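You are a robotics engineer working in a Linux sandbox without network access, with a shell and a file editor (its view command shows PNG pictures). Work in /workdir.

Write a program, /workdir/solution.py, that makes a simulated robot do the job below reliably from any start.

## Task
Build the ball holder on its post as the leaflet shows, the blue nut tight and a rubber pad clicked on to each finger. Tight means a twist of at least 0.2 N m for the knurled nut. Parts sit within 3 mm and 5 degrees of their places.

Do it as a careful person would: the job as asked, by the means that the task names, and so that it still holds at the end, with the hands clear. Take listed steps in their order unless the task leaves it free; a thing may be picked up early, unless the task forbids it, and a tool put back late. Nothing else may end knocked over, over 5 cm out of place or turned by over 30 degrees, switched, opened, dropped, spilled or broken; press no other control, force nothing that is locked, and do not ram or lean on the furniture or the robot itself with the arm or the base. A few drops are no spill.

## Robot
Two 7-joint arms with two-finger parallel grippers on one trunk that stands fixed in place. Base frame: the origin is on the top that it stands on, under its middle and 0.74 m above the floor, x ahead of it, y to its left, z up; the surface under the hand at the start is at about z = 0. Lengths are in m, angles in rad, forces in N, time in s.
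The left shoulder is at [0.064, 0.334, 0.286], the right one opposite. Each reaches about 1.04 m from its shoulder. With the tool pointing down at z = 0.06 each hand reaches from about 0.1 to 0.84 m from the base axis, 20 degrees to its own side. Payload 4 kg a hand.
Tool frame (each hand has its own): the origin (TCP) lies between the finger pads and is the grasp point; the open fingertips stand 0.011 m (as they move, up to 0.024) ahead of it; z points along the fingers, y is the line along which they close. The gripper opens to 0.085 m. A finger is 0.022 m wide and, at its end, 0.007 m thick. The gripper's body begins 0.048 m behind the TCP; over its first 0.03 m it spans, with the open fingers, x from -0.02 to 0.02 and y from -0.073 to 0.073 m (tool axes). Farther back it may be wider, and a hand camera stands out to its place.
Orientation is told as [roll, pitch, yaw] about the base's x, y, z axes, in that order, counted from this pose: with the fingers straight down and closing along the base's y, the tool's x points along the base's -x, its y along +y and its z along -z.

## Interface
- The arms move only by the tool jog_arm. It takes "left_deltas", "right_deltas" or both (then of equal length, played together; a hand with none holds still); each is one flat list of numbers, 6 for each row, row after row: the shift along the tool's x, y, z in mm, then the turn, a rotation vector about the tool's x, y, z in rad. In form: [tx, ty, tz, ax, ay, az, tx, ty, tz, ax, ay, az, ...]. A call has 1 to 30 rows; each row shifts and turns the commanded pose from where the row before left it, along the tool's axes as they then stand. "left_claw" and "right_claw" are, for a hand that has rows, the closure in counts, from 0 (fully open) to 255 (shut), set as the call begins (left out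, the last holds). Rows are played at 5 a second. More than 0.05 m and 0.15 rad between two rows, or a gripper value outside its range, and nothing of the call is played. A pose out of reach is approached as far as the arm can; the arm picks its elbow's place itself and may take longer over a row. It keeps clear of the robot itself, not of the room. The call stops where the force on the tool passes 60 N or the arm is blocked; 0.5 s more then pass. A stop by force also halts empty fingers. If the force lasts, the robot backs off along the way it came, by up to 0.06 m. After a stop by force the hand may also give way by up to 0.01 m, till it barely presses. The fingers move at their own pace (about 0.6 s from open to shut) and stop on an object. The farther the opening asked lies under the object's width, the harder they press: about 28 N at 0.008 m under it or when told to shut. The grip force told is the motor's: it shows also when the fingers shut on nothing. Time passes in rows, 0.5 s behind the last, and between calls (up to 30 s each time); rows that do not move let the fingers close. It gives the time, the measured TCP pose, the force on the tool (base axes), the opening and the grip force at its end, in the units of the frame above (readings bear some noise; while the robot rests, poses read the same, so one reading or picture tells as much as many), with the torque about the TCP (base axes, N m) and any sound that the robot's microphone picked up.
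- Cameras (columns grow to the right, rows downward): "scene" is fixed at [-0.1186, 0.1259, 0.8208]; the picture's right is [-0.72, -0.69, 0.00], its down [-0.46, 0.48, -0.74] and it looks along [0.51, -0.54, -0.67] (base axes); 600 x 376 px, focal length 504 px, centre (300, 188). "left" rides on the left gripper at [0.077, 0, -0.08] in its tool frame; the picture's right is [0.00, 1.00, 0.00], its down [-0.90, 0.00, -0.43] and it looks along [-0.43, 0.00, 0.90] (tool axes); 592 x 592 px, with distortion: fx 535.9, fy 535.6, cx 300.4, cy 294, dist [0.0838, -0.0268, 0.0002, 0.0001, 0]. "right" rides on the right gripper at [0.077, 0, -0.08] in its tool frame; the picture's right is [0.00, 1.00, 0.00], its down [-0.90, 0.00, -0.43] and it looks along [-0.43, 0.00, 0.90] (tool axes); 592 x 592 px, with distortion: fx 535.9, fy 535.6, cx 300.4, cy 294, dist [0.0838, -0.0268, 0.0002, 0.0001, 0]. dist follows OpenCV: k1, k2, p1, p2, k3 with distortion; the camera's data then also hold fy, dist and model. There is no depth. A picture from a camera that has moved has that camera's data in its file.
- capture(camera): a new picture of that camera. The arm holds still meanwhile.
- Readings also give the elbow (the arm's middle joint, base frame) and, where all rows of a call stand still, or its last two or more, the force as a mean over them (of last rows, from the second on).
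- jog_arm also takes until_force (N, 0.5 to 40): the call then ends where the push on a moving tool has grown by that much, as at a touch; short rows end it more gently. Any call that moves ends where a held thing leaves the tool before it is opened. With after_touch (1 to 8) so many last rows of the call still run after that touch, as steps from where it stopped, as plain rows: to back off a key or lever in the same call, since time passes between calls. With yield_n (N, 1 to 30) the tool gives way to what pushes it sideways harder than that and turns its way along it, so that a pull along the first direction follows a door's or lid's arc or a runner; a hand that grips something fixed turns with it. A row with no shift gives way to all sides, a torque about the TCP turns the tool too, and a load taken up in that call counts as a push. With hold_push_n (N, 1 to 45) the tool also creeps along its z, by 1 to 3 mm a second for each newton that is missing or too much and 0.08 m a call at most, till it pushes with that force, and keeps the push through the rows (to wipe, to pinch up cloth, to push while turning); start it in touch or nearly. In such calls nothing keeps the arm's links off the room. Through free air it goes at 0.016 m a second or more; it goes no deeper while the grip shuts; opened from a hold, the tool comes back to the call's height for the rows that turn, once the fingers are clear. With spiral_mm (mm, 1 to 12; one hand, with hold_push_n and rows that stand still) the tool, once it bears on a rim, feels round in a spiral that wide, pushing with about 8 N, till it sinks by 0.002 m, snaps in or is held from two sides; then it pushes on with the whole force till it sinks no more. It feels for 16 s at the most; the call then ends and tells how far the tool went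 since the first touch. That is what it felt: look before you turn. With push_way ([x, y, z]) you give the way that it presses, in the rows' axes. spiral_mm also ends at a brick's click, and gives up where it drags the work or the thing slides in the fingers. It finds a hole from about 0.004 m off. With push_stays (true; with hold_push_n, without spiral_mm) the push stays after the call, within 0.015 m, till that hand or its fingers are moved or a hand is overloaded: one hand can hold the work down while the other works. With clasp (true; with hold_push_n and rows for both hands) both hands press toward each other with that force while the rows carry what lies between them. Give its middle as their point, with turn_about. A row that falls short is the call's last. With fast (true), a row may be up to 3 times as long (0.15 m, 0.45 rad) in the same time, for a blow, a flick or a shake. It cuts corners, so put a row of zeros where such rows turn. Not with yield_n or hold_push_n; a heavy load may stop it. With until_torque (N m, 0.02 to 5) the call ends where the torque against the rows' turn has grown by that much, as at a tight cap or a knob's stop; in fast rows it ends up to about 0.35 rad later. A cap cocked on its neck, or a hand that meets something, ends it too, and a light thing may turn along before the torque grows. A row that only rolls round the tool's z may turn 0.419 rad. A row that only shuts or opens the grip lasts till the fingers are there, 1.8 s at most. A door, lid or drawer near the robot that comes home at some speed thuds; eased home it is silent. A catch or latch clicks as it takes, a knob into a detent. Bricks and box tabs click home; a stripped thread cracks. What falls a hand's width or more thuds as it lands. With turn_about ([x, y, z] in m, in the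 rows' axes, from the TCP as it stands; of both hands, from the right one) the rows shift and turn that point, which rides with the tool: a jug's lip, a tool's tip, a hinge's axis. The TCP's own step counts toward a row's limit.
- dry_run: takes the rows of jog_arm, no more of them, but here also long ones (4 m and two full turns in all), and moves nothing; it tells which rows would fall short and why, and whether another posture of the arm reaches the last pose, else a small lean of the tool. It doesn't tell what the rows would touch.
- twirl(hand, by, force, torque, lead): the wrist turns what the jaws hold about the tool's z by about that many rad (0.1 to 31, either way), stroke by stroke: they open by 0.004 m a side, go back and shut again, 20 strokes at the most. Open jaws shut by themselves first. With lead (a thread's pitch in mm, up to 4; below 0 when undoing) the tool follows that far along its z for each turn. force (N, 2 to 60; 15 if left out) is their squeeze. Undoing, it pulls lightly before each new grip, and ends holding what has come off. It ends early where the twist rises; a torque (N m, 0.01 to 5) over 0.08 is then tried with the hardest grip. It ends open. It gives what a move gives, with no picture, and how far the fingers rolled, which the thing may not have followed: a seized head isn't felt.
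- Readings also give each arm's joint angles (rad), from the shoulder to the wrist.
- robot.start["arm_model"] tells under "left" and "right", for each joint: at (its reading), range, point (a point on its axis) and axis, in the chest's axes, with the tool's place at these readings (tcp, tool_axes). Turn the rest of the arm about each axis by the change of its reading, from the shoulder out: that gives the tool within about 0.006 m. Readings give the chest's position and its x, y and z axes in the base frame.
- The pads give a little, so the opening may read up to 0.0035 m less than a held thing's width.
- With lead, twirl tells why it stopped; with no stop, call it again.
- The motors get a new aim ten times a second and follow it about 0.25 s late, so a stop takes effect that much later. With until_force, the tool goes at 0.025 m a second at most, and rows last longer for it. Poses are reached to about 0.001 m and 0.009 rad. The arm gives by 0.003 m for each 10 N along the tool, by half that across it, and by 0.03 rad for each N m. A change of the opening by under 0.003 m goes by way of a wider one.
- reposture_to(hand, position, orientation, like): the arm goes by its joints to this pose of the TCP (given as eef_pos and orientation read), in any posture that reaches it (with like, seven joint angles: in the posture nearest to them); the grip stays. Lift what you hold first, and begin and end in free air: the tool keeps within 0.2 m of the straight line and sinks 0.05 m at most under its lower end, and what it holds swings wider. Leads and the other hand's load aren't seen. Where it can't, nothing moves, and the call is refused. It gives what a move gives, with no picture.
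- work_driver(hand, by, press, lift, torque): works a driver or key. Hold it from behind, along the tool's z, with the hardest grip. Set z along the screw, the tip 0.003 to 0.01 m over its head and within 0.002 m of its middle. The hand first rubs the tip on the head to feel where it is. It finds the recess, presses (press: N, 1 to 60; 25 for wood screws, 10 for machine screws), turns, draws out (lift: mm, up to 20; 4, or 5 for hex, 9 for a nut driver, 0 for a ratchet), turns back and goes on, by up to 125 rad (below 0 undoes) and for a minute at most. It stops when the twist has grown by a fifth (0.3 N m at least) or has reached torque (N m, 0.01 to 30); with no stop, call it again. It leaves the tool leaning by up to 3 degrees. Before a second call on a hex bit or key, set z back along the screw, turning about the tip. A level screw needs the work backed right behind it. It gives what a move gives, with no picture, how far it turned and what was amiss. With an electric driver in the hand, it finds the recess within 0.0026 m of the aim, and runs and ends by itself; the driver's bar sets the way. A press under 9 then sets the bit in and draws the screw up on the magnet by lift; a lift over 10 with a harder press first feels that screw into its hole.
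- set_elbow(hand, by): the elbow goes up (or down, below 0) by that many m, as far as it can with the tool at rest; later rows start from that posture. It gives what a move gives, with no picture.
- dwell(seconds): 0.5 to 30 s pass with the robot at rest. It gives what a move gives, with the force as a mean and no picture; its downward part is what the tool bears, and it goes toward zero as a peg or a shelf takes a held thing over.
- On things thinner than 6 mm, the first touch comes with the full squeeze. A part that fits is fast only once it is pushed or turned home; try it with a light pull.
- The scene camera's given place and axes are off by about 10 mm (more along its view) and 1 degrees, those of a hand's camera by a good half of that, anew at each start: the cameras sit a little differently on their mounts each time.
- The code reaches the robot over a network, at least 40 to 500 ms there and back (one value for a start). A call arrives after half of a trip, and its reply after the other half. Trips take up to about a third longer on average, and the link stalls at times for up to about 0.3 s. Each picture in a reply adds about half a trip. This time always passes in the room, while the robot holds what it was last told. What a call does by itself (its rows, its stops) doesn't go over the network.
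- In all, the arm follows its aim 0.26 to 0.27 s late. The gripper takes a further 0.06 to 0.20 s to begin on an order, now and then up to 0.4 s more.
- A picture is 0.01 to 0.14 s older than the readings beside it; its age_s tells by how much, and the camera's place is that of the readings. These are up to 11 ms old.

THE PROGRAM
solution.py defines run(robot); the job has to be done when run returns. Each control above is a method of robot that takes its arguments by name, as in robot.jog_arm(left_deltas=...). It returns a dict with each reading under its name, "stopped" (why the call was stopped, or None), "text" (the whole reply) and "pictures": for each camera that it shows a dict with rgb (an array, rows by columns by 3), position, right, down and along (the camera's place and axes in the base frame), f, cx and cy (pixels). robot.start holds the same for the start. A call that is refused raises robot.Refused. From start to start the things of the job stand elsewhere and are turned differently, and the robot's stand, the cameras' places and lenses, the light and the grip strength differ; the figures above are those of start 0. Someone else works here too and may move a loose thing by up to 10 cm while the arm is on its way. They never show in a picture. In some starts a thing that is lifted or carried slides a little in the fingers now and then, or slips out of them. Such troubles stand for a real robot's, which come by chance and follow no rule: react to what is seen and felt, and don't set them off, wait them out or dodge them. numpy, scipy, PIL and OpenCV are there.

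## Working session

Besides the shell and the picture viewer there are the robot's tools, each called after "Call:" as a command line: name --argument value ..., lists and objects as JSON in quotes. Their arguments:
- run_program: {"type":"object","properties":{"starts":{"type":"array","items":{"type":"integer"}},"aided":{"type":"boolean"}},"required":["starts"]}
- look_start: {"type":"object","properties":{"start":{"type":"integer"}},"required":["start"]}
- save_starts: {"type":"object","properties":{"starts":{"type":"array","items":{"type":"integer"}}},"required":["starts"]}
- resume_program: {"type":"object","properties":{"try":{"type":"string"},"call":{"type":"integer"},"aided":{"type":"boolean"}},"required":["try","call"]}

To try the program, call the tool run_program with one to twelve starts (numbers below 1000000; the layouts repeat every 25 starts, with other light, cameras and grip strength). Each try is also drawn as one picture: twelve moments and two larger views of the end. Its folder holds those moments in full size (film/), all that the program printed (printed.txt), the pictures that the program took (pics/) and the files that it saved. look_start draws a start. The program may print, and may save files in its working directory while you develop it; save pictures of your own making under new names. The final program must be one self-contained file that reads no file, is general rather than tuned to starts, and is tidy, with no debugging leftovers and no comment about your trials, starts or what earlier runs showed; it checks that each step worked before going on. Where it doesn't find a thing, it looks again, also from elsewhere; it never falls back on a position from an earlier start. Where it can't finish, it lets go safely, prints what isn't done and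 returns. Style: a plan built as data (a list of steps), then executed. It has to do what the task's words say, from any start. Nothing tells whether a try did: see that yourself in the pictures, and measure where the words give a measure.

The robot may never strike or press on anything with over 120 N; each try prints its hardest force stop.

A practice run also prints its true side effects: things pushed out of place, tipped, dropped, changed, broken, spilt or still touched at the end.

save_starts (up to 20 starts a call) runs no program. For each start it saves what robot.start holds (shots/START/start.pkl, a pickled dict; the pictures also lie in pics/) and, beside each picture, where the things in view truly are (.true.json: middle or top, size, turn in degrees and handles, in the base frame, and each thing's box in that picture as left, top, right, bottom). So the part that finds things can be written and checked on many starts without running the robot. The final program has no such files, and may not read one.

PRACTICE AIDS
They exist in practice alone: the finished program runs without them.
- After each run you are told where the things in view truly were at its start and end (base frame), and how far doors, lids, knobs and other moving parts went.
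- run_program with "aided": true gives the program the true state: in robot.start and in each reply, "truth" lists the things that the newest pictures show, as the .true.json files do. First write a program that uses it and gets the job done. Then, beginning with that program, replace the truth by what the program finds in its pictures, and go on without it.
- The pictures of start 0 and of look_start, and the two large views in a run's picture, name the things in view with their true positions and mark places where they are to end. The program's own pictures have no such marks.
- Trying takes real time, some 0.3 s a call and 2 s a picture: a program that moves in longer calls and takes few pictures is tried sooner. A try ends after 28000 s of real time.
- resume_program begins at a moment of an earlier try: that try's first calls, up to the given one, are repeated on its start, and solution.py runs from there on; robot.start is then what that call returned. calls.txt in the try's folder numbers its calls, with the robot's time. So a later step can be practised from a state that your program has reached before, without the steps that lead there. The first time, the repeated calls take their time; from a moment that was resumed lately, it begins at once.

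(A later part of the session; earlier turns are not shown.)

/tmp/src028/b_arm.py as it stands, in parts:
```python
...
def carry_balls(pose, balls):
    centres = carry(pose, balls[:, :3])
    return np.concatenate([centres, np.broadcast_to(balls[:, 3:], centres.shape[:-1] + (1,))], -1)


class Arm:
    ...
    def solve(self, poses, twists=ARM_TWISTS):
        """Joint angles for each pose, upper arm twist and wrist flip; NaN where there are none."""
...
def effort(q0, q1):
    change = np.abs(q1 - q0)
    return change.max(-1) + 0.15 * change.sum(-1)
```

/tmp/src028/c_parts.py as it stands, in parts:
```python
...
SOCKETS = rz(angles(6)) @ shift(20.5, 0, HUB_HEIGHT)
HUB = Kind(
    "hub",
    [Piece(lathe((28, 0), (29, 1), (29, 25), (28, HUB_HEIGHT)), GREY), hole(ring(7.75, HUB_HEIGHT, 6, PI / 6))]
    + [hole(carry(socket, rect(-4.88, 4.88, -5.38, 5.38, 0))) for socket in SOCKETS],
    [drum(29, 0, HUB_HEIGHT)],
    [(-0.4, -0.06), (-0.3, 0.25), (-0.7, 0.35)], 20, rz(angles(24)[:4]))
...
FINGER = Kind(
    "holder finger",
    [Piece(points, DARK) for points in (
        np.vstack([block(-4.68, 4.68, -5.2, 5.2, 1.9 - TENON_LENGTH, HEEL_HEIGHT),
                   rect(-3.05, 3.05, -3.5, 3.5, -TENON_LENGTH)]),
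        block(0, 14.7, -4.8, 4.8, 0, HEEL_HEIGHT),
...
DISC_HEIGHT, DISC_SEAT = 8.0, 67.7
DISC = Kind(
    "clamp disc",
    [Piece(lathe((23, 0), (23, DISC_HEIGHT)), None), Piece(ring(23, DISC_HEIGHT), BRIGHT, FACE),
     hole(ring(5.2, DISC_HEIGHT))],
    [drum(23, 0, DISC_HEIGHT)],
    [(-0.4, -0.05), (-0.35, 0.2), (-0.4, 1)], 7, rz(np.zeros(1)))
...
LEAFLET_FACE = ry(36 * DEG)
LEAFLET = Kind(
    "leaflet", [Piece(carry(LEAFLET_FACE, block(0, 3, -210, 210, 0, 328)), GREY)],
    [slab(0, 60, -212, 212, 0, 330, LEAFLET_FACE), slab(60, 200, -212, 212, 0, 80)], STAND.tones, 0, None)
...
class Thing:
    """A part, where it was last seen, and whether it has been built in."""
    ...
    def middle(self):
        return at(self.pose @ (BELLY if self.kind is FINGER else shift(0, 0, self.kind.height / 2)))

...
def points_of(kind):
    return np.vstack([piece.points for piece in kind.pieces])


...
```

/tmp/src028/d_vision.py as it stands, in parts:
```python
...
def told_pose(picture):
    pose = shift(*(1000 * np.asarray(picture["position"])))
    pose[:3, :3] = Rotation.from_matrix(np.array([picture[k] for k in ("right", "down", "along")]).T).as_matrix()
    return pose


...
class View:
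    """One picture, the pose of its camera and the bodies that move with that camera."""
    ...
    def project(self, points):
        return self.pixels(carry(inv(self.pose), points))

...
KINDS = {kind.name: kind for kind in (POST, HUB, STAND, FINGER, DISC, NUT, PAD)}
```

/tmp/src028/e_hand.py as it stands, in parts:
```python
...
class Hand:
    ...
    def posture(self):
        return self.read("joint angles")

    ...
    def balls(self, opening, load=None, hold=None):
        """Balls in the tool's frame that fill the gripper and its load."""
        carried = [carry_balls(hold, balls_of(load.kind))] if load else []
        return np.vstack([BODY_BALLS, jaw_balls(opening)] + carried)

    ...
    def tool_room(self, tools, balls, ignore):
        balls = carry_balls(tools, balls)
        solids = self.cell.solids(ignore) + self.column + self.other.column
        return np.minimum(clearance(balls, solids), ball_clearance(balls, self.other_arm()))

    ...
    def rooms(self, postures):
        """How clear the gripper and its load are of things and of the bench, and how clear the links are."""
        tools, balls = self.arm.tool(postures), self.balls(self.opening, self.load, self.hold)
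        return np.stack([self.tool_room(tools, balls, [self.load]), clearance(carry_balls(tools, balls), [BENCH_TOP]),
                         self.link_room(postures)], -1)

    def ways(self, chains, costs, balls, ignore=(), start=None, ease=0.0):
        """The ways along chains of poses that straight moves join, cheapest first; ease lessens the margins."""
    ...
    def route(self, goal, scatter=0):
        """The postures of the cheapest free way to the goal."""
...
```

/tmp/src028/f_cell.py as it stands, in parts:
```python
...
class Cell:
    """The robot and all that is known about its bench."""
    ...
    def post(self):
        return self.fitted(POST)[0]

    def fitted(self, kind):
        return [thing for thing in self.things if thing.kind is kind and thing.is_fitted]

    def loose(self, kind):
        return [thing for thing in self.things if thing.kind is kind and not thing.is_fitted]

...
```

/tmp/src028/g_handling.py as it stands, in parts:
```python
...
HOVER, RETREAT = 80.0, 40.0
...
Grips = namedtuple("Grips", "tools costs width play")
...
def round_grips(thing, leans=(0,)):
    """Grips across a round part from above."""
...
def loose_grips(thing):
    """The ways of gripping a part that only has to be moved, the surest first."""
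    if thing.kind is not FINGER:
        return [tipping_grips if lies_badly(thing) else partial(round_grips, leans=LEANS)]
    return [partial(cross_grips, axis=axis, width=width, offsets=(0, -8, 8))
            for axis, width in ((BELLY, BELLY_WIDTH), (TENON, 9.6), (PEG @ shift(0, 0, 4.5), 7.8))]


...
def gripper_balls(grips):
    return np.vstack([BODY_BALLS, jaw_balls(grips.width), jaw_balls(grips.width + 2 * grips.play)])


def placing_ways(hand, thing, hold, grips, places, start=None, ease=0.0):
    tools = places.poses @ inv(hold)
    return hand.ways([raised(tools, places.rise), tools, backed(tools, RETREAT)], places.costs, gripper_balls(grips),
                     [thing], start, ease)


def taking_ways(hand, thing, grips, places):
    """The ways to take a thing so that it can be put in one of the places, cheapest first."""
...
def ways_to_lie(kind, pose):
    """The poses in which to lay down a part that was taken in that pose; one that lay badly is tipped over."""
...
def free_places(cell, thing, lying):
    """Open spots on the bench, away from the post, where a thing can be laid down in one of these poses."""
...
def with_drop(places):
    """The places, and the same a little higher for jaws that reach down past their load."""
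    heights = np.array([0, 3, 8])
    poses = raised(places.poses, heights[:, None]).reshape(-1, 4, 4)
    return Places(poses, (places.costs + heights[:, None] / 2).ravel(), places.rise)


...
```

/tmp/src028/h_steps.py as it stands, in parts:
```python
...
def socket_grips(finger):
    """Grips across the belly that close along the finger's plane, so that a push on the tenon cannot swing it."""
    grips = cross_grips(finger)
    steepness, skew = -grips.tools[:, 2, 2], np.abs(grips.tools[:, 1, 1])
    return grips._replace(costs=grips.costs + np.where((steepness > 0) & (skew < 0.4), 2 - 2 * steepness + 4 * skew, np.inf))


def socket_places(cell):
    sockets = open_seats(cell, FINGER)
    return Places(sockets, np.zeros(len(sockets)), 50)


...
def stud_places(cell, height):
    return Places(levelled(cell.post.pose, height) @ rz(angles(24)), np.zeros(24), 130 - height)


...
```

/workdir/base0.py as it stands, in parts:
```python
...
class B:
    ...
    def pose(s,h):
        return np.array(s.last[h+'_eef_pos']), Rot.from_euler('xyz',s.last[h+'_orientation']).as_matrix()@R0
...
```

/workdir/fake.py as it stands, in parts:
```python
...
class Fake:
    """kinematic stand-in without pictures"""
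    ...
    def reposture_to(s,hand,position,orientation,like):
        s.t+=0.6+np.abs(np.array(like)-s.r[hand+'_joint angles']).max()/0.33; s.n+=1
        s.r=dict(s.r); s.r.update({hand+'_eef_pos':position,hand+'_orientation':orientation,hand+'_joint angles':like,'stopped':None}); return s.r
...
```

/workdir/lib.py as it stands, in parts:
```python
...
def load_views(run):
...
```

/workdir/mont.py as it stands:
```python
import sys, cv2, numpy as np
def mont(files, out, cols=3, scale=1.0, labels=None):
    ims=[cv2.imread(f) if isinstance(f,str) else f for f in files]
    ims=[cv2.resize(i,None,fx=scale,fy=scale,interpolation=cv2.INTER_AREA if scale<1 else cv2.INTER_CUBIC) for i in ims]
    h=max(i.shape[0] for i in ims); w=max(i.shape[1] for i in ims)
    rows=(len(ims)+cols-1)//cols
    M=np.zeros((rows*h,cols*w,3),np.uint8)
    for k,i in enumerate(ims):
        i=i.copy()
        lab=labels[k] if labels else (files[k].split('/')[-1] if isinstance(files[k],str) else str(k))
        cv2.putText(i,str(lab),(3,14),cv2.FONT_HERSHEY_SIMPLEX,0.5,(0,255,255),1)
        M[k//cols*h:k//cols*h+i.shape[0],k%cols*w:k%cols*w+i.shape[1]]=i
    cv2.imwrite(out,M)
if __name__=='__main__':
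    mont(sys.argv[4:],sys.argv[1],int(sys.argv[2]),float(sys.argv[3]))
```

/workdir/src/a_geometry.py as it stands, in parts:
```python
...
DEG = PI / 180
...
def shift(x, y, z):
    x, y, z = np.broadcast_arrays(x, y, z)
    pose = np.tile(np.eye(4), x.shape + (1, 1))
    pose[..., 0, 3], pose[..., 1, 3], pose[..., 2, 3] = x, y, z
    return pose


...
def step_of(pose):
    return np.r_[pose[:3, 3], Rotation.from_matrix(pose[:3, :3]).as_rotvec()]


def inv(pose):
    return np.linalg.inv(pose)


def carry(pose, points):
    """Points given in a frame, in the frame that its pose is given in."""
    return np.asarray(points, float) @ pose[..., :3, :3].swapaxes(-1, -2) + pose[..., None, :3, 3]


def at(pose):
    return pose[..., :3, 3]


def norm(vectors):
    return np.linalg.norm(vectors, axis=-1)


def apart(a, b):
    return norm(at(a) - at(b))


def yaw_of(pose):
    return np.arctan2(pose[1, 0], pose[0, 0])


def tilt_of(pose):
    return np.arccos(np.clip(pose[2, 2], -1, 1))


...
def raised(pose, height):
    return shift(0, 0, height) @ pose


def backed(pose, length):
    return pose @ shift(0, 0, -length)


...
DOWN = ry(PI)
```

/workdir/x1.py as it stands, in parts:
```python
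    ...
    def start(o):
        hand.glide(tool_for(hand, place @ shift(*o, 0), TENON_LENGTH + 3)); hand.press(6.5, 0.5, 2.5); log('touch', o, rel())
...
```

```bash
cd /workdir && grep -h "dwell" runs/028_start*/trace.txt | sed 's/.*F\[\([^]]*\)\].*/\1/' | awk -F, '{printf "%s ", $3}'; echo; cat fake.py | head -50; cat > st.py <<'EOF'
from lib import *
from fake import Fake
import lib
lib.record=lambda *a:None
def state(run, call):
    st=pickle.load(open(f'/workdir/runs/{run}/state_{call}.pkl','rb'))
    fk=Fake(0); cell=Cell(fk); cell.readings=dict(st['readings'],pictures=cell.readings['pictures'])
    for d in st['things']:
        t=Thing(None,None); t.__dict__.update(d); t.kind=KINDS.get(d['kind'],LEAFLET); cell.things.append(t)
    for h,d in zip(cell.hands,st['hands']):
        h.__dict__.update(d); h.load=None if d['load'] is None else cell.things[d['load']]
        if d.get('grips'): h.grips=Grips(*d['grips'])
    cell.active=cell.hands[st['active']]; cell.workers=[cell.hands[i] for i in st['workers']]
    fk.adopt(cell)
    return cell
def listing(cell):
    for t in cell.things: print('  %-14s'%t.kind.name, t.middle.round(), 'yaw %4.0f tilt %3.0f'%(yaw_of(t.pose)/DEG,tilt_of(t.pose)/DEG), 'F' if t.is_fitted else '', t.times_moved)
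EOF
```

```text
 -1.23  -0.06  -0.14  -0.16  -0.11  -0.23  -1.47  -0.09  -1.63  -0.01  -1.61  -0.11  -0.38  -1.19  -0.04  -0.11  0.09  -0.03  -1.31  -0.12  -0.2 
from lib import *
def record(*a): pass
class Fake:
    """kinematic stand-in without pictures"""
    class Refused(Exception): pass
    def __init__(s,n):
        s.start=pickle.load(open(f'shots/{n}/start.pkl','rb')); s.r=dict(s.start,text=''); s.t=0; s.n=0
    def capture(s,camera): return s.start
    def reposture_to(s,hand,position,orientation,like):
        s.t+=0.6+np.abs(np.array(like)-s.r[hand+'_joint angles']).max()/0.33; s.n+=1
        s.r=dict(s.r); s.r.update({hand+'_eef_pos':position,hand+'_orientation':orientation,hand+'_joint angles':like,'stopped':None}); return s.r
    def jog_arm(s,**k): s.r['stopped']=None; return s.r
    def dwell(s,**k): s.r['stopped']=None; s.r['left_mean force']=s.r['right_mean force']=[0,0,0]; return s.r
```

```bash
cd /workdir && cat >> fake.py <<'EOF'
    def adopt(s,cell): s.r=dict(cell.readings,text='')
    def set_elbow(s,**k): s.r['stopped']=None; return s.r
EOF
cat > t41.py <<'EOF'
from st import *
cell=state('028_start17',495); listing(cell)
disc=cell.loose(DISC)[0]; places=stud_places(cell,DISC_SEAT); g=round_grips(disc)
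for h in cell.workers:
    tools=disc.pose@g.tools
    w=list(h.ways([backed(tools,HOVER),tools],g.costs,gripper_balls(g),[disc]))
    p=list(placing_ways(h,disc,inv(g.tools[0]),g,places))
    print(h.side,len(w),len(p))
    T=places.poses@g.tools[0]
    print(h.tool_room(T,gripper_balls(g),[disc]))
for f in cell.fitted(FINGER): print(step_of(inv(min(cell.fitted(HUB)[0].pose@SOCKETS,key=lambda s:apart(s,f.pose)))@f.pose)*[1,1,1,57,57,57])
EOF
python t41.py
```

```text
  post           [315.  20.   4.] yaw    0 tilt   0 F 0
  leaflet        [553.  21.   0.] yaw    0 tilt   0 F 0
  rubber pad     [337. 348.   5.] yaw    5 tilt   0  0
  rubber pad     [172. 284.   5.] yaw   -2 tilt   0  0
  rubber pad     [89. 71.  5.] yaw   12 tilt   0  0
  finger stand   [389. 236.   9.] yaw    0 tilt   0  0
  hub            [315.  20.  44.] yaw  -30 tilt   0 F 0
  finger stand   [ 389. -198.    9.] yaw    0 tilt   0  0
  clamp disc     [ 255. -250.    4.] yaw   -1 tilt   0  1
  rubber pad     [ 485. -128.    5.] yaw    8 tilt   0  0
  rubber pad     [ 184. -111.    5.] yaw    1 tilt   0  0
  rubber pad     [162. -65.   5.] yaw    9 tilt   0  0
  knurled nut    [ 343. -324.    6.] yaw    5 tilt   0  0
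  holder finger  [370.  52.  87.] yaw   30 tilt   0 F 1
  holder finger  [315. -44.  86.] yaw  -90 tilt   0 F 0
  holder finger  [260. -12.  87.] yaw -149 tilt   0 F 0
  holder finger  [314.  84.  87.] yaw   90 tilt   1 F 0
  holder finger  [259.  52.  85.] yaw  150 tilt   3 F 1
  holder finger  [370. -11.  86.] yaw  -30 tilt   0 F 0
right 0 0
[-1.83 -2.6  -0.39 -2.75 -1.66 -2.77  0.22 -2.75 -1.8  -2.95 -0.41 -2.51 -1.83 -2.6  -0.39 -2.75 -1.66 -2.77  0.22 -2.75 -1.8  -2.95 -0.41 -2.51]
left 200 0
[-1.83 -2.6  -0.39 -2.75 -1.66 -2.77  0.22 -2.75 -1.8  -2.95 -0.41 -2.51 -1.83 -2.6  -0.39 -2.75 -1.66 -2.77  0.22 -2.75 -1.8  -2.95 -0.41 -2.51]
[ 0.47  0.8   1.43  0.02 -0.16  0.1 ]
[-0.02 -0.34  1.22 -0.04 -0.16 -0.18]
[ 0.44 -0.64  1.87  0.01 -0.31  0.3 ]
[ 0.15  0.57  3.13 -0.24  0.98  0.  ]
[-0.01 -0.17  2.67  0.    2.89  0.19]
[ 0.13  0.54  0.98  0.17 -0.41  0.1 ]
```

```bash
cd /workdir && sed -n 20,75p runs/028_start17/log.txt | cut -c1-150 | grep -v "hold\|carry\|grasp"; cat > t41.py <<'EOF'
from st import *
for call in (61,95,117):
    cell=state('028_start17',call)
    f=min(cell.loose(FINGER),key=lambda t:norm(t.middle[:2]-[381,55])); print(call,f.middle,f.pose[2,:3],f.times_moved,f.seen_from)
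    spots=with_drop(free_places(cell,f,ways_to_lie(FINGER,f.pose)))
    for gf in loose_grips(f):
        g=gf(f); tools=f.pose@g.tools
        for h in cell.workers:
            room=h.tool_room(tools,gripper_balls(g),[f])
            print(' ',g.width,h.side,np.isfinite(g.costs).sum(),'best room',room[np.isfinite(g.costs)].max().round(1),[len({w.number for w in h.ways([backed(tools,HOVER),tools],g.costs,gripper_balls(g),[f],ease=e)}) for e in (0,1,2,3)],len(taking_ways(h,f,g,spots)))
EOF
python t41.py
```

```text
[61 114] new rubber pad [336.95 348.04   5.  ] 1.00 1.00 0
[61 114] new rubber pad [172.88 282.95   5.  ] 1.00 1.00 0
[61 114] new rubber pad [89.74 68.14  5.  ] 1.00 0.57 0
[61 114] new finger stand [390.02 234.01   9.  ] 1.00 1.00 0
[61 114] new hub [482.71 176.46  10.  ] 0.96 1.00 0
[61 114] lie rubber pad 0.00 0.21 0.21 1.57 0.45 0.45
[61 114] new finger stand [ 389.83 -196.87    9.  ] 0.99 0.68 0
[61 114] new clamp disc [288.41 -79.12   3.5 ] 1.00 1.00 0
[61 114] new rubber pad [ 485.07 -127.95    5.  ] 1.00 1.00 0
[61 114] lie rubber pad 0.00 0.70 0.70 1.57 0.77 0.77
[61 114] lie rubber pad 0.00 0.70 0.70 1.57 0.77 0.77
[61 114] new rubber pad [ 183.94 -111.49    5.  ] 1.00 1.00 0
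[61 114] new rubber pad [161.41 -64.58   5.  ] 1.00 1.00 0
[61 114] new knurled nut [ 343.85 -322.77    6.  ] 0.88 1.00 0
[61 114] == snapshot find the parts
[72 148] SETBACK clear the space round the post Dropped('the part left the fingers')
[80 165] take clamp disc left [288.89 -77.89   3.5 ] 197.35 [ 0.21  0.75  0.    0.    0.   -0.03] 0.42 82 E[-0.1  0.1  0.   0.   0. ]
[91 187] relay clamp disc [ 254.91 -250.04    3.7 ] 0.20
[95 194] == snapshot clear the space round the post
[98 200] take hub left [482.15 177.5   10.  ] 201.69 [0.58 0.29 0.   0.   0.   0.  ] 1.88 13 E[  0.2   0.5   0.  -59.4   0. ]
[113 226] touch -4.90
[114 231] seat 0.10 False
[117 236] confirm hub 0.68 1.00 [0.53 0.38 1.32 0.   0.   0.08] E[  0.8  -0.4   1.3 -59.7   0. ]
[117 236] == snapshot hub
[121 240] confirm hub 0.66 1.00 [-0.45  0.14  0.88  0.    0.    0.08] E[ -0.1  -0.1   0.9 -59.6   0. ]
[121 240] == snapshot put the hub on the post
[135 274] skew 0.10 hub E[  0.2  -0.4   0.  -59.7   0. ]
[137 280] touch -2.88
[138 299] spiral [ 1.62 -1.25 -2.19 -0.2   1.39  2.02] False 
61 [381.87  60.73   9.65] [ 0.06  0.98 -0.18] 0 476.90210666830535
  20.6 right 118 best room -0.3 [0, 2, 8, 18] 0
  20.6 left 118 best room -0.3 [0, 2, 8, 22] 0
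  9.6 right 38 best room -3.0 [0, 0, 0, 0] 0
  9.6 left 38 best room -3.0 [0, 0, 0, 0] 0
  7.8 right 12 best room -3.6 [0, 0, 0, 0] 0
  7.8 left 12 best room -3.6 [0, 0, 0, 0] 0
95 [380.13  56.97   6.79] [ 0.02  0.99 -0.15] 0 251.39424735489112
  20.6 right 118 best room -2.3 [0, 0, 0, 6] 0
  20.6 left 118 best room -2.3 [0, 0, 0, 6] 0
  9.6 right 42 best room -4.4 [0, 0, 0, 0] 0
  9.6 left 42 best room -4.4 [0, 0, 0, 0] 0
  7.8 right 14 best room 30.9 [0, 4, 4, 6] 0
  7.8 left 14 best room 30.9 [0, 4, 4, 6] 0
117 [380.13  56.97   6.79] [ 0.02  0.99 -0.15] 0 251.39424735489112
  20.6 right 118 best room -2.3 [0, 0, 0, 6] 0
  20.6 left 118 best room -2.3 [0, 0, 0, 6] 0
  9.6 right 42 best room -4.4 [0, 0, 0, 0] 0
  9.6 left 42 best room -4.4 [0, 0, 0, 0] 0
  7.8 right 14 best room 30.9 [0, 4, 4, 6] 0
  7.8 left 14 best room 30.9 [0, 4, 4, 6] 0
```

```bash
cd /workdir && grep -v "hold\|grasp\|confirm\| new \|calib\| lie " runs/028_start16/log.txt | cut -c1-170 | sed -n 5,200p
```

```text
[65 124] == snapshot find the parts
[68 144] SETBACK clear the space round the post OutOfReach('no way to reach it')
[80 170] carry 25 2.12 [ 0.73  0.77 -0.35  1.61  0.35  0.83  2.11]
[91 187] take knurled nut left [ 345.19 -118.19    6.  ] 196.82 [ 0.    0.34  0.    0.    0.   -0.  ] -0.71 95 E[ 0.2  0.8 -0.5  0.   0. ]
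[99 202] carry 0 -1.06 [ 0.77  0.9  -0.35  1.31  0.33  0.99  2.22]
[103 208] relay knurled nut [ 395.25 -141.03    6.1 ] 0.10
[111 222] take rubber pad left [101.68 -46.24   5.  ] 200.20 [ 0.07 -0.24  0.    0.    0.   -0.04] 2.42 115 E[-0.3 -0.2 -0.3  0.   0. ]
[121 240] carry 0 0.61 [ 0.69  0.63 -0.71  2.21  0.55  0.79  2.64]
[125 246] relay rubber pad [154.99  99.26   4.3 ] -0.70
[129 252] == snapshot clear the space round the post
[133 258] take hub left [  73.09 -136.83   10.  ] 197.95 [0.53 0.3  0.   0.   0.   0.  ] 1.89 18 E[  0.1   0.2   0.  120.3   0. ]
[141 272] carry 0 1.03 [ 0.72  0.62 -0.73  1.78  0.5   0.93  2.53]
[148 283] touch -6.80
[149 288] seat 0.10 False
[152 292] == snapshot hub
[156 296] == snapshot put the hub on the post
[168 319] REFUSED reposture_to left [ 0.7   0.1   0.    1.7  -1.48  0.12 -0.07] from None it found no way there; nothing moved
[171 330] carry 0 3.10 [-0.02  1.02 -0.34  2.28 -1.5   1.04 -0.86]
[173 331] skew -0.28 hub E[  0.1  -0.2   0.  120.    0. ]
[176 339] touch -5.44
[177 343] seat 0.15 False
[195 401] carry 1 6.78 [0.89 0.63 0.   1.89 0.31 0.41 1.22]
[214 443] carry 4 4.23 [ 0.51  0.92 -0.01  1.65 -1.03  1.38 -1.67]
[216 444] skew 0.21 hub E[  0.1  -0.2   0.  117.    0. ]
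[219 451] touch -0.18
[220 457] spiral [ 1.67 -1.93 -2.38 -0.48 -0.1   0.49] False nd): it sank and bears again, or is held from two sides; the comm
[239 490] carry 31 9.62 [ 0.51  0.9  -0.34  1.36  0.01  1.09  0.07]
[260 534] carry 3 1.92 [ 0.22  0.9   0.38  2.08 -0.76  1.55  1.17]
[262 534] skew -0.08 hub E[  0.1  -0.2   0.  120.   -2. ]
[265 542] touch -2.29
[266 561] spiral [ 0.92  2.14 -2.07 -1.24  1.85  1.21] False and): it sank and bears again, or is held from two sides; the com
[283 634] carry 9 13.62 [ 1.22  0.67  0.33  1.84  0.04  0.61 -0.22]
[301 668] SETBACK put the six fingers in the hub Setback('no free way for the arm')
[303 692] carry 65 0.25 [ 0.8   1.01 -0.35  1.18  0.42  1.5   2.65]
[321 719] SETBACK put the six fingers in the hub Setback('no free way for the arm')
[323 743] carry 65 0.28 [ 0.78  1.01 -0.35  1.19  0.41  1.5   2.66]
[341 769] SETBACK put the six fingers in the hub Setback('no free way for the arm')
[343 798] carry 65 0.28 [ 0.79  1.01 -0.35  1.18  0.41  1.5   2.65]
[360 823] SETBACK put the six fingers in the hub Setback('no free way for the arm')
[362 855] carry 1 -1.20 [ 0.78  1.   -0.36  1.2   0.42  1.48  2.65]
[379 881] SETBACK put the six fingers in the hub Setback('no free way for the arm')
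[381 912] carry 65 0.28 [ 0.78  1.02 -0.35  1.17  0.41  1.51  2.66]
[399 939] SETBACK put the six fingers in the hub Setback('no free way for the arm')
[401 969] carry 65 0.28 [ 0.78  1.01 -0.35  1.19  0.4   1.5   2.66]
[417 994] SETBACK put the six fingers in the hub Setback('no free way for the arm')
[419 1026] carry 1 -1.20 [ 0.78  1.01 -0.36  1.19  0.41  1.49  2.66]
[437 1052] SETBACK put the six fingers in the hub Setback('no free way for the arm')
[439 1082] carry 1 -1.19 [ 0.79  1.01 -0.35  1.19  0.41  1.5   2.66]
[456 1107] SETBACK put the six fingers in the hub Setback('no free way for the arm')
[458 1140] carry 1 -1.18 [ 0.78  1.01 -0.36  1.2   0.41  1.49  2.65]
[476 1167] SETBACK put the six fingers in the hub Setback('no free way for the arm')
[478 1198] carry 65 0.29 [ 0.78  1.01 -0.36  1.19  0.41  1.5   2.67]
[495 1223] SETBACK put the six fingers in the hub Setback('no free way for the arm')
[497 1256] carry 65 0.27 [ 0.79  1.01 -0.35  1.18  0.41  1.51  2.66]
[514 1282] SETBACK put the six fingers in the hub Setback('no free way for the arm')
[516 1314] carry 65 0.30 [ 0.8   1.01 -0.35  1.18  0.42  1.51  2.64]
[533 1340] SETBACK put the six fingers in the hub Setback('no free way for the arm')
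[535 1372] carry 65 0.27 [ 0.79  1.01 -0.35  1.19  0.41  1.5   2.66]
[552 1398] SETBACK put the six fingers in the hub Setback('no free way for the arm')
[554 1429] carry 1 -1.19 [ 0.78  1.01 -0.36  1.19  0.41  1.49  2.65]
[572 1456] SETBACK put the six fingers in the hub OutOfReach('no way to reach it')
[574 1460] carry 65 0.29 [ 0.81  1.02 -0.37  1.18  0.46  1.52  2.62]
[592 1487] SETBACK put the six fingers in the hub Setback('no free way for the arm')
[594 1522] carry 65 0.31 [ 0.79  1.01 -0.35  1.18  0.41  1.5   2.64]
[604 1541] == snapshot let go
```

```bash
cd /workdir && ls runs/028_start16/*.pkl | tr '\n' ' '; awk '/^\[2[89][0-9] |^\[30[0-9] /' runs/028_start16/log.txt | cut -c1-170; awk '/^\[29[3-9] |^\[30[0-3] /' runs/028_start16/trace.txt | cut -c1-200; sed -n 1,8p runs/028_start16/log.txt | cut -c1-150;  awk '/^\[6[5-9] /' runs/028_start16/log.txt | cut -c1-170
```

```text
runs/028_start16/state_129.pkl runs/028_start16/state_152.pkl runs/028_start16/state_156.pkl runs/028_start16/state_182.pkl runs/028_start16/state_2.pkl runs/028_start16/state_225.pkl runs/028_start16/state_271.pkl runs/028_start16/state_42.pkl runs/028_start16/state_604.pkl runs/028_start16/state_65.pkl runs/028_start16/views.pkl [282 629] hold holder finger (0.96, 0.97, 0.97) 0.76 [-0.  0.  0. -0.  0. -0.] E[-0.4  0.3  0.4 -0.5  0.8]
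[283 634] carry 9 13.62 [ 1.22  0.67  0.33  1.84  0.04  0.61 -0.22]
[285 635] hold holder finger (0.96, 0.98, 0.98) 0.76 [ 0. -0.  0. -0.  0.  0.] E[ 0.2  0.5  0.  -0.4  0.5]
[287 640] relay holder finger [372.22  16.24  11.14] 0.37
[294 658] take holder finger right [371.79  15.75  10.6 ] 206.68 [-0.83 -0.8   0.53 -0.02  0.01  0.01] 16.01 30 E[-0.7 -0.5  0.1  0.8 -0.1]
[298 665] grasp holder finger 20.90 [-0.2  0.9  0.3]
[301 668] hold holder finger (0.51, 0.88, 0.93) 0.84 [ 0.34 -0.89 -0.17 -1.41  0.3   0.12] E[-1.   0.1  0.  -0.   1. ]
[301 668] SETBACK put the six fingers in the hub Setback('no free way for the arm')
[303 692] carry 65 0.25 [ 0.8   1.01 -0.35  1.18  0.42  1.5   2.65]
[305 694] hold holder finger (0.94, 0.95, 0.95) 0.83 [ 0.  0. -0. -0.  0. -0.] E[-0.6 -0.5 -0.   0.5  1.2]
[307 699] relay holder finger [371.12  17.1   11.22] -2.16
[293 657.7] jog_arm {'right_deltas': [0.0, 0.0, 0.0, 0.0, 0.0, 0.0, 1], 'right_claw': 0} -> [382.9  59.1 101.7] w85.0 F[-0.19, 0.36, -0.45] M[0.03, -0.01, 0.01] right joints allow a turn about the too
[294 657.7] capture {'camera': 'right'}
[295 660.0] jog_arm {'right_deltas': [1.82, -0.29, 30.48, 0.0, -0.02, -0.01, 3], 'right_claw': 163} -> [376.   44.3  76.9] w30.7 F[-0.6, -0.5, 0.2] M[0.0, 0.03, 0.05] right joints allow a turn about t
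[296 663.0] jog_arm {'right_deltas': [-1.38, -0.69, 51.01, -0.0, 0.0, 0.0, 4], 'until_force': 5.0} -> [371.3  23.8  30.2] w30.4 F[-0.1, 0.1, 2.8] M[0.01, 0.05, -0.01] right joints allow a turn about t
[297 664.1] jog_arm {'right_deltas': [0.91, -0.92, -0.06, -0.0, -0.0, 0.0, 2], 'until_force': 5.0} -> [372.6  22.1  30.3] w30.6 F[-0.2, 0.8, -0.2] M[-0.03, 0.03, 0.03] right joints allow a turn about 
[298 665.3] jog_arm {'right_deltas': [0.0, 0.0, 0.0, 0.0, 0.0, 0.0, 1], 'right_claw': 255} -> [372.6  22.1  30.3] w20.9 F[-0.34, -0.09, 0.33] M[-0.02, 0.0, 0.01] right joints allow a turn about the to
[299 666.6] jog_arm {'right_deltas': [3.1, -2.07, -7.08, 0.0, -0.0, -0.0, 3], 'until_force': 20} -> [371.8  21.8  38.8] w20.9 F[0.3, -0.8, -0.4] M[-0.03, -0.01, 0.03] right joints allow a turn about t
[300 668.0] jog_arm {'right_deltas': [0.0, 0.0, -35.0, 0.0, -0.0, -0.0, 3]} -> [376.7  37.7  69.5] w20.9 F[-0.9, 0.5, 0.4] M[0.01, -0.01, 0.04] right joints allow a turn about the tool's z of: [6.283,
[301 668.0] capture {'camera': 'right'}
[302 691.2] jog_arm {'right_deltas': [11.63, -7.78, -26.54, 0.0, -0.0, -0.0, 8], 'until_force': 20} -> [377.4  36.4  99. ] w20.9 F[0.0, -0.9, 0.1] M[-0.04, 0.04, -0.02] right joints allow a turn about
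[303 692.5] reposture_to {'position': [0.372, 0.025, 0.072], 'orientation': [-0.313, 0.409, 0.646]} -> [372.7  24.5  72. ] w20.9 F[0.2, -0.4, -0.2] M[-0.03, -0.02, -0.01] dq0.01 
[2 3] post [ 219.38 -125.45    0.  ] 0.97
[2 3] == snapshot find the post
[6 11] calib right 330 [ 0.92  0.21  0.64  2.06 -0.45  1.27  2.57] ([209.39 -80.04   5.54], 0.98)
[9 14] calib right 310 [ 0.83  0.29  0.64  2.04 -0.67  1.12  2.27] ([208.65 -77.03   5.72], 0.98)
[12 17] calib right 190 [ 0.8   0.5   0.28  2.21 -0.67  0.79  2.07] ([211.48 -75.3    6.92], 0.99)
[15 28] calib right 310 [ 1.3  -0.07 -0.03  2.26  0.12  0.72 -0.9 ] ([219.66 -75.77   5.58], 1.00)
[18 32] calib right 220 [ 0.93  0.33  0.03  2.21 -0.09  0.64 -0.83] ([221.6  -77.43   3.42], 0.92)
[21 39] calib right 180 [ 1.43  0.62  0.04  2.01  0.33  0.89 -2.7 ] ([219.68 -83.58   7.45], 1.00)
[65 124] new finger stand [246.04 109.8    9.  ] 0.99 1.00 0
[65 124] new holder finger [273.59 197.73  10.6 ] 0.97 1.00 0
[65 124] lie knurled nut 0.00 0.36 0.54 0.74 0.51 0.71
[65 124] lie knurled nut 0.00 0.14 0.01 0.74 0.62 0.68
[65 124] new rubber pad [90.04  1.71  5.  ] 1.00 1.00 0
[65 124] new rubber pad [263.57 316.51   5.  ] 1.00 1.00 0
[65 124] new rubber pad [125.26 201.84   5.  ] 1.00 1.00 0
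[65 124] new holder finger [396.25  71.59  10.6 ] 0.96 1.00 0
[65 124] lie knurled nut 0.00 0.22 0.27 1.57 0.30 0.43
[65 124] new finger stand [ 275.64 -289.5     9.  ] 0.92 0.75 0
[65 124] new holder finger [ 363.15 -197.99   10.6 ] 1.00 1.00 0
[65 124] new holder finger [ 256.1  -197.92   10.6 ] 0.90 1.00 0
[65 124] new knurled nut [ 345.47 -117.98    6.  ] 1.00 1.00 0
[65 124] new rubber pad [101.15 -45.29   5.  ] 1.00 1.00 0
[65 124] new hub [  72.8  -136.79   10.  ] 0.92 1.00 0
[65 124] new holder finger [ 155.26 -237.05   10.6 ] 1.00 1.00 0
[65 124] new clamp disc [  53.6 -242.8    3.5] 0.97 1.00 0
[65 124] lie knurled nut 0.00 0.17 0.30 0.74 0.79 1.07
[65 124] new rubber pad [  6.97 -80.71   5.  ] 0.93 1.00 0
[65 124] new holder finger [ 333.21 -281.51   10.6 ] 0.97 0.78 0
[65 124] new rubber pad [ 439.89 -392.5     5.  ] 1.00 1.00 0
[65 124] survey Counter({'holder finger': 6, 'rubber pad': 6, 'finger stand': 2, 'post': 1, 'leaflet': 1, 'knurled nut': 1, 'hub': 1, 'clamp disc': 1})
[65 124] == snapshot find the parts
[68 144] take holder finger left [ 256.73 -198.36   10.6 ] 172.86 [-0.2   2.09  0.86  0.03  0.   -0.03] 6.34 62 E[-0.4  0.4  0.6 -0.3  2.4]
[68 144] SETBACK clear the space round the post OutOfReach('no way to reach it')
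```

```bash
cd /workdir && cat > t41.py <<'EOF'
from st import *
cell=state('028_start16',604); listing(cell)
h=cell.hands[0]; print(h.posture,h.rest,cell.hands[1].rest,cell.hands[1].posture)
f=min(cell.loose(FINGER),key=lambda t:norm(t.middle[:2]-[372,16]))
places=socket_places(cell); print(at(places.poses))
g=socket_grips(f)
for hh in cell.workers:
    ws=taking_ways(hh,f,g,places); print(hh.side,[(w.number,round(w.cost,1)) for w in ws])
w=taking_ways(h,f,g,places)[0]
tool=f.pose@g.tools[w.number]
q=h.arm.solve(backed(raised(tool,8),35),w.posture[2:3]); q=q[effort(w.posture,q).argmin()]
cell.robot.reposture_to('right',at(h.arm.tool(q))/1000,Rotation.from_matrix((h.arm.tool(q)@DOWN)[:3,:3]).as_euler('xyz'),q); cell.readings=cell.robot.r; cell.readings['right_width']=0.0209
h.load,h.hold,h.grips,h.held_width=f,inv(g.tools[w.number]),g,20.9; f.pose=h.tool@h.hold
print('start',q,h.rooms(q[None]))
for pw in islice(placing_ways(h,f,h.hold,g,places),8):
    t=time.time()
    try: r=len(h.route(pw.posture))
    except Setback: r=None
    print(pw.number,round(pw.cost,1),pw.posture,h.rooms(pw.posture[None])[0],at(h.arm.tool(pw.posture)),h.arm.tool(pw.posture)[:3,2],r,round(time.time()-t,1))
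pickle.dump((q,pw.posture),open('/tmp/q.pkl','wb'))
EOF
python t41.py
```

```text
  post           [215. -80.   4.] yaw   -0 tilt   0 F 0
  leaflet        [462. -90.   0.] yaw    3 tilt   0 F 0
  finger stand   [247. 110.   9.] yaw   12 tilt   0  0
  holder finger  [273. 198.  11.] yaw   15 tilt 102  0
  rubber pad     [91.  2.  5.] yaw   -7 tilt   0  0
  rubber pad     [263. 317.   5.] yaw    5 tilt   0  0
  rubber pad     [125. 202.   5.] yaw    2 tilt   0  0
  holder finger  [372.  17.  11.] yaw   79 tilt  90  17
  finger stand   [ 276. -290.    9.] yaw   -3 tilt   0  0
  holder finger  [271. -48.  84.] yaw   30 tilt   2 F 0
  holder finger  [ 271. -112.   84.] yaw  -30 tilt   2 F 2
  knurled nut    [ 396. -141.    6.] yaw    3 tilt   0  1
  rubber pad     [155.  99.   5.] yaw    4 tilt   0  1
  hub            [215. -80.  44.] yaw   30 tilt   0 F 0
  holder finger  [ 215. -145.   84.] yaw  -90 tilt   2 F 1
  clamp disc     [  54. -243.    3.] yaw    5 tilt   0  0
  rubber pad     [  7. -81.   5.] yaw   14 tilt   0  0
  holder finger  [ 333. -282.   11.] yaw  124 tilt 105  0
  rubber pad     [ 440. -392.    5.] yaw    7 tilt   0  0
[ 0.27 -0.05  1.03  1.59  0.04  1.58  2.34] [ 0.28 -0.05  1.05  1.58  0.04  1.58  2.34] [-0.   -0.03  0.    1.59  0.    1.58  2.36] [-0.03 -0.04 -0.03  1.59  0.    1.58  2.36]
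[[215.1  -59.71  60.  ]
 [197.34 -69.95  60.  ]
 [197.32 -90.45  60.  ]]
right [(np.int64(30), np.float64(14.1))]
left []
start [ 0.8   1.03 -0.35  1.13  0.41  1.51  2.66] [[40.   38.24 32.  ]]
1 6.7 [-2.91  1.74  1.05  2.44 -0.18  0.44  2.1 ] [12.96 40.   32.  ] [142.85 -61.2  133.18] [ 0.91  0.42 -0.04] None 19.4
```

```bash
cd /workdir && grep -h " carry " runs/02[058]_start*/log.txt | sed 's/.*\[\(.*\)\]$/\1/' | python -c "
import sys,numpy as np
q=np.array([[float(x) for x in l.split()] for l in sys.stdin]); print(len(q)); np.set_printoptions(precision=2,suppress=True)
for p in (0,1,5,50,95,99,100): print(p,np.percentile(q,p,axis=0))"; awk '/^\[2[5-8][0-9] /' runs/028_start23/log.txt | cut -c1-330; awk '/^\[26[6-9] |^\[27[0-4] /' runs/028_start23/trace.txt | cut -c1-380
```

```text
600
0 [-2.35 -0.01 -1.07  0.59 -2.6  -1.75 -2.7 ]
1 [-1.62  0.1  -1.04  0.93 -1.83 -1.44 -2.62]
5 [-1.18  0.21 -0.73  1.19 -1.25  0.42 -2.39]
50 [ 0.54  0.69 -0.02  1.82  0.01  0.89  0.42]
95 [1.24 1.17 0.35 2.32 1.11 1.67 2.56]
99 [1.32 1.32 0.72 2.4  2.33 1.86 2.66]
100 [1.4  1.55 1.04 2.46 2.53 1.88 2.67]
[251 497] hold holder finger (0.94, 0.97, 0.97) 0.70 [ 0.72 -0.09 -1.02 -0.03 -1.21 -0.18] E[ 0.4 -0.1  0.9  0.4 -1.4]
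[254 503] REFUSED reposture_to left [-0.22  0.81 -0.7   1.93  2.09 -0.5   1.43] from (0.06, 0.68, -0.86, 1.89, 1.26, 0.30, 1.92) it found no way there; nothing moved
[256 510] carry 1 4.47 [-0.53  1.14 -0.69  1.97  2.36 -0.9   1.64]
[258 511] hold holder finger (0.98, 0.96, 0.98) 0.61 [ 0. -0.  0. -0.  0.  0.] E[-0.3  0.9  0.1  1.2 -1. ]
[258 511] skew -0.27 hub E[ 0.2 -0.3  0.  59.3 -1. ]
[260 517] touch -4.76
[261 522] seat -0.09 False
[263 522] hold holder finger (0.47, 0.92, 0.92) 0.55 [ 0.18 -0.15  0.1   0.15 -1.63 -1.92] E[-0.3  0.8 -0.4  1.8  0.2]
[266 527] confirm holder finger 0.82 1.00 [ 0.11 -0.18  0.73 -0.04 -0.17 -0.03] E[-0.4  0.5 -0.3  1.2 -0.4]
[266 527] == snapshot holder finger
[271 568] SETBACK put the six fingers in the hub Blocked('the arm met something: stopped (left hand): the force on the tool passed its limit at 66 N (the readings are from after the stop); the commanded pose is now the measured one')
[277 602] take holder finger left [ 399.22 -243.88   10.6 ] 183.19 [ 1.13  4.76 -0.68  0.15 -0.02 -0.03] 15.40 78 E[-0.4  0.6  0.4 -0.6  3.5]
[281 625] grasp holder finger 21.30 [-0.4 -0.7 -0.4]
[284 627] hold holder finger (0.31, 0.85, 0.91) 0.82 [-0.03  0.23 -0.58  4.3  -0.74 -2.23] E[ 0.3 -0.1  0.8  0.3  0.6]
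[285 631] carry 33 11.16 [ 1.17  0.76 -0.34  1.65  0.6   0.76  0.55]
[287 632] hold holder finger (0.87, 0.89, 0.88) 0.80 [-0.  0.  0.  0. -0.  0.] E[-0.2  0.2  1.  -0.4  0.4]
[289 637] relay holder finger [ 202.15 -183.59   12.04] 1.55
[266 527.3] capture {'camera': 'left'}
[267 553.0] jog_arm {'left_deltas': [-10.86, -16.03, -5.02, 0.0, 0.0, -0.0, 2], 'until_force': 5.0} -> [386.2 108.8 116.3] w32.5 F[0.0, -0.6, 0.3] M[-0.01, 0.01, -0.01] left joints allow a turn about the tool's z of: [1.92, -5.236]
[268 556.5] reposture_to {'position': [0.512, 0.007, 0.282], 'orientation': [-0.95, -0.411, -0.069]} -> [512.1   7.3 282.8] w32.5 F[0.5, -0.2, -0.3] M[0.05, -0.01, -0.02] dq0.01 
[269 560.5] reposture_to {'position': [0.686, -0.125, 0.256], 'orientation': [-0.911, -0.076, 0.767]} -> [ 687.6 -124.4  267.8] w35.7 F[-0.9, 3.7, 11.1] M[-0.13, -0.2, 0.1] dq0.02 
[270 563.0] reposture_to {'position': [0.403, -0.235, 0.109], 'orientation': [0.0, 0.136, 1.223]} -> [ 662.2 -162.5  269.9] w32.5 F[-0.2, 1.2, 6.1] M[-0.04, -0.06, 0.02] dq0.51 stops so far: 1, the hardest at 66 N | stopped (left hand): the force on the tool passed its limit at 66 N (the readings are from after the stop); the commanded pose is now the measured one
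[271 567.7] reposture_to {'position': [0.512, 0.007, 0.283], 'orientation': [-0.951, -0.414, -0.067]} -> [512.3   7.3 283.5] w31.6 F[-0.2, 0.0, 0.3] M[-0.02, 0.0, -0.02] dq0.04 stops so far: 1, the hardest at 66 N
[272 568.8] jog_arm {'left_deltas': [0.0, 0.0, 0.0, 0.0, 0.0, 0.0, 1], 'left_claw': 148} -> [512.4   7.1 283.5] w35.4 F[0.13, 0.1, 0.27] M[0.01, 0.0, 0.0] left joints allow a turn about the tool's z of: [2.967, -4.014] | stops so far: 1, the hardest at 66 N
[273 571.4] jog_arm {'left_deltas': [0.0, -0.0, -40.0, -0.0, -0.0, 0.0, 3], 'until_force': 5.0} -> [506.1  39.1 304.2] w35.4 F[0.5, -0.1, -0.1] M[-0.02, 0.0, -0.02] left joints allow a turn about the tool's z of: [2.967, -4.014] | stops so far: 1, the hardest at 66 N
[274 597.9] reposture_to {'position': [0.632, -0.075, 0.383], 'orientation': [-0.935, -0.116, 0.853]} -> [632.1 -75.3 382.8] w35.4 F[-0.6, 0.4, 0.4] M[-0.02, -0.01, 0.02] dq0.01 stops so far: 1, the hardest at 66 N
```

```bash
cd /workdir && cat > t42.py <<'EOF'
from st import *
import re
for run in sorted(glob.glob('runs/02[058]_start*')):
    n=int(run.split('start')[1]); 
    calls=sorted(int(re.findall(r'state_(\d+)',f)[0]) for f in glob.glob(run+'/state_*.pkl'))
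    st=pickle.load(open(f'{run}/state_{calls[2]}.pkl','rb'))
    L=[d for d in st['things'] if d['kind']=='leaflet']; post=[d for d in st['things'] if d['kind']=='post'][0]['pose']
    T=[]
    for f in glob.glob(f'shots/{n}/pics/*.true.json'):
        j=json.load(open(f)); j=j['things'] if isinstance(j,dict) else j
        T+=[t for t in j if 'leaflet' in t['name']]
    for d in load_views(os.path.basename(run))[:25]:
        t=d['truth'] or []; t=t['things'] if isinstance(t,dict) else t
        T+=[x for x in t if 'leaflet' in x['name']]
    T={tuple(np.round(t['centre'],3)):t for t in T}.values()
    T=[t for t in T if abs(t['centre'][1]*1000-post[1,3])<300]
    print(n,at(post)[:2].round(),L and (at(L[0]['pose']@shift(96,0,0))[:2].round(),round(yaw_of(L[0]['pose'])/DEG)),[(np.round(np.array(t['centre'])*1000),t['yaw']+90,t['size']) for t in T][:1])
EOF
python t42.py
```

```text
0 [ 315. -480.] (array([ 646., -467.]), 0) [(array([ 646., -468.,  133.]), 0.0, [0.42, 0.193, 0.265])]
1 [315.  20.] (array([658.,  27.]), 2) [(array([659.,  25., 133.]), 2.0, [0.42, 0.193, 0.265])]
2 [315.  20.] (array([658., -16.]), 4) [(array([656., -21., 133.]), 2.0, [0.42, 0.193, 0.265])]
21 [215.  20.] (array([554.,  -6.]), 0) [(array([554.,  -7., 133.]), -1.0, [0.42, 0.193, 0.265])]
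3 [315.  20.] (array([653., -48.]), -1) [(array([654., -50., 133.]), -1.0, [0.42, 0.193, 0.265])]
4 [315.  20.] (array([662.,  34.]), 0) [(array([662.,  32., 133.]), 0.0, [0.42, 0.193, 0.265])]
5 [315.  20.] (array([654.,  14.]), 2) [(array([655.,  10., 133.]), 1.0, [0.42, 0.193, 0.265])]
6 [ 265. -130.] (array([ 614., -234.]), 2) [(array([ 612., -238.,  133.]), 0.0, [0.42, 0.193, 0.265])]
10 [ 315. -480.] (array([ 655., -465.]), 0) [(array([ 656., -468.,  133.]), -1.0, [0.42, 0.193, 0.265])]
11 [315.  20.] (array([654.,  23.]), 2) [(array([653.,  20., 133.]), 1.0, [0.42, 0.193, 0.265])]
12 [315.  20.] (array([650.,  21.]), 1) [(array([649.,  20., 133.]), 0.0, [0.42, 0.193, 0.265])]
13 [315.  20.] (array([658.,   4.]), 2) [(array([656.,   1., 133.]), 0.0, [0.42, 0.193, 0.265])]
6 [ 265. -130.] (array([ 611., -232.]), 1) [(array([ 612., -238.,  133.]), 0.0, [0.42, 0.193, 0.265])]
7 [ 265. -130.] (array([ 604., -131.]), 2) [(array([ 604., -133.,  133.]), 1.0, [0.42, 0.193, 0.265])]
8 [ 315. -480.] (array([ 652., -479.]), 0) [(array([ 652., -481.,  133.]), -1.0, [0.42, 0.193, 0.265])]
9 [ 315. -480.] (array([ 659., -559.]), -1) [(array([ 659., -565.,  133.]), -2.0, [0.42, 0.193, 0.265])]
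14 [ 315. -480.] (array([ 645., -485.]), 7) [(array([ 644., -486.,  133.]), 5.0, [0.42, 0.193, 0.265])]
15 [315.  20.] (array([656.,  28.]), 2) [(array([655.,  27., 133.]), 1.0, [0.42, 0.193, 0.265])]
16 [215. -80.] (array([558., -85.]), 3) [(array([558., -87., 133.]), 2.0, [0.42, 0.193, 0.265])]
17 [315.  20.] (array([649.,  22.]), 0) [(array([649.,  20., 133.]), 0.0, [0.42, 0.193, 0.265])]
18 [ 265. -130.] (array([ 606., -164.]), 0) [(array([ 604., -168.,  133.]), -1.0, [0.42, 0.193, 0.265])]
19 [ 315. -480.] (array([ 601., -533.]), 1) [(array([ 601., -533.,  133.]), 0.0, [0.42, 0.193, 0.265])]
20 [315.  20.] (array([627., -41.]), 7) [(array([627., -41., 133.]), 6.0, [0.42, 0.193, 0.265])]
22 [315.  20.] (array([656., -29.]), 1) [(array([655., -32., 133.]), 0.0, [0.42, 0.193, 0.265])]
23 [315.  20.] (array([613., -12.]), 17) [(array([612., -18., 133.]), 15.0, [0.42, 0.193, 0.265])]
24 [ 315. -480.] (array([ 656., -491.]), 2) [(array([ 656., -495.,  133.]), 1.0, [0.42, 0.193, 0.265])]
```

```bash
cd /workdir && rm -f view/*; cat > t43.py <<'EOF'
from st import *
cell=state('028_start23',266); L=cell.fitted(LEAFLET)[0]
st=pickle.load(open('shots/23/start.pkl','rb')); ims=[]
tool=shift(687.6,-124.4,267.8); tool[:3,:3]=Rotation.from_euler('xyz',[-0.911,-0.076,0.767]).as_matrix(); tool=tool@DOWN
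h=cell.hands[1]
print('tool z',tool[:3,2],'room',h.tool_room(np.array([tool,raised(tool,-12)]),h.balls(32.5),[]))
print('in leaflet',step_of(inv(L.pose@LEAFLET_FACE)@tool)[:3], L.pose)
p=st['pictures']['scene']; v=View(p,told_pose(p)); im=cv2.resize(bgr(v),None,fx=2,fy=2,interpolation=cv2.INTER_CUBIC)
for q in v.project(carry(L.pose,points_of(LEAFLET))): cv2.circle(im,tuple((q*2).astype(int)),4,(0,0,255),-1)
for q in v.project(carry_balls(tool,h.balls(32.5))[:,:3]): cv2.circle(im,tuple((q*2).astype(int)),2,(255,0,255),-1)
cv2.imwrite('view/a.png',im)
EOF
python t43.py
```

```text
tool z [ 0.58 -0.54 -0.61] room [18.8  11.74]
in leaflet [ -48.19 -129.06  296.  ] [[  0.96  -0.29   0.   521.09]
 [  0.29   0.96   0.   -39.8 ]
 [  0.     0.     1.     0.  ]
 [  0.     0.     0.     1.  ]]
```

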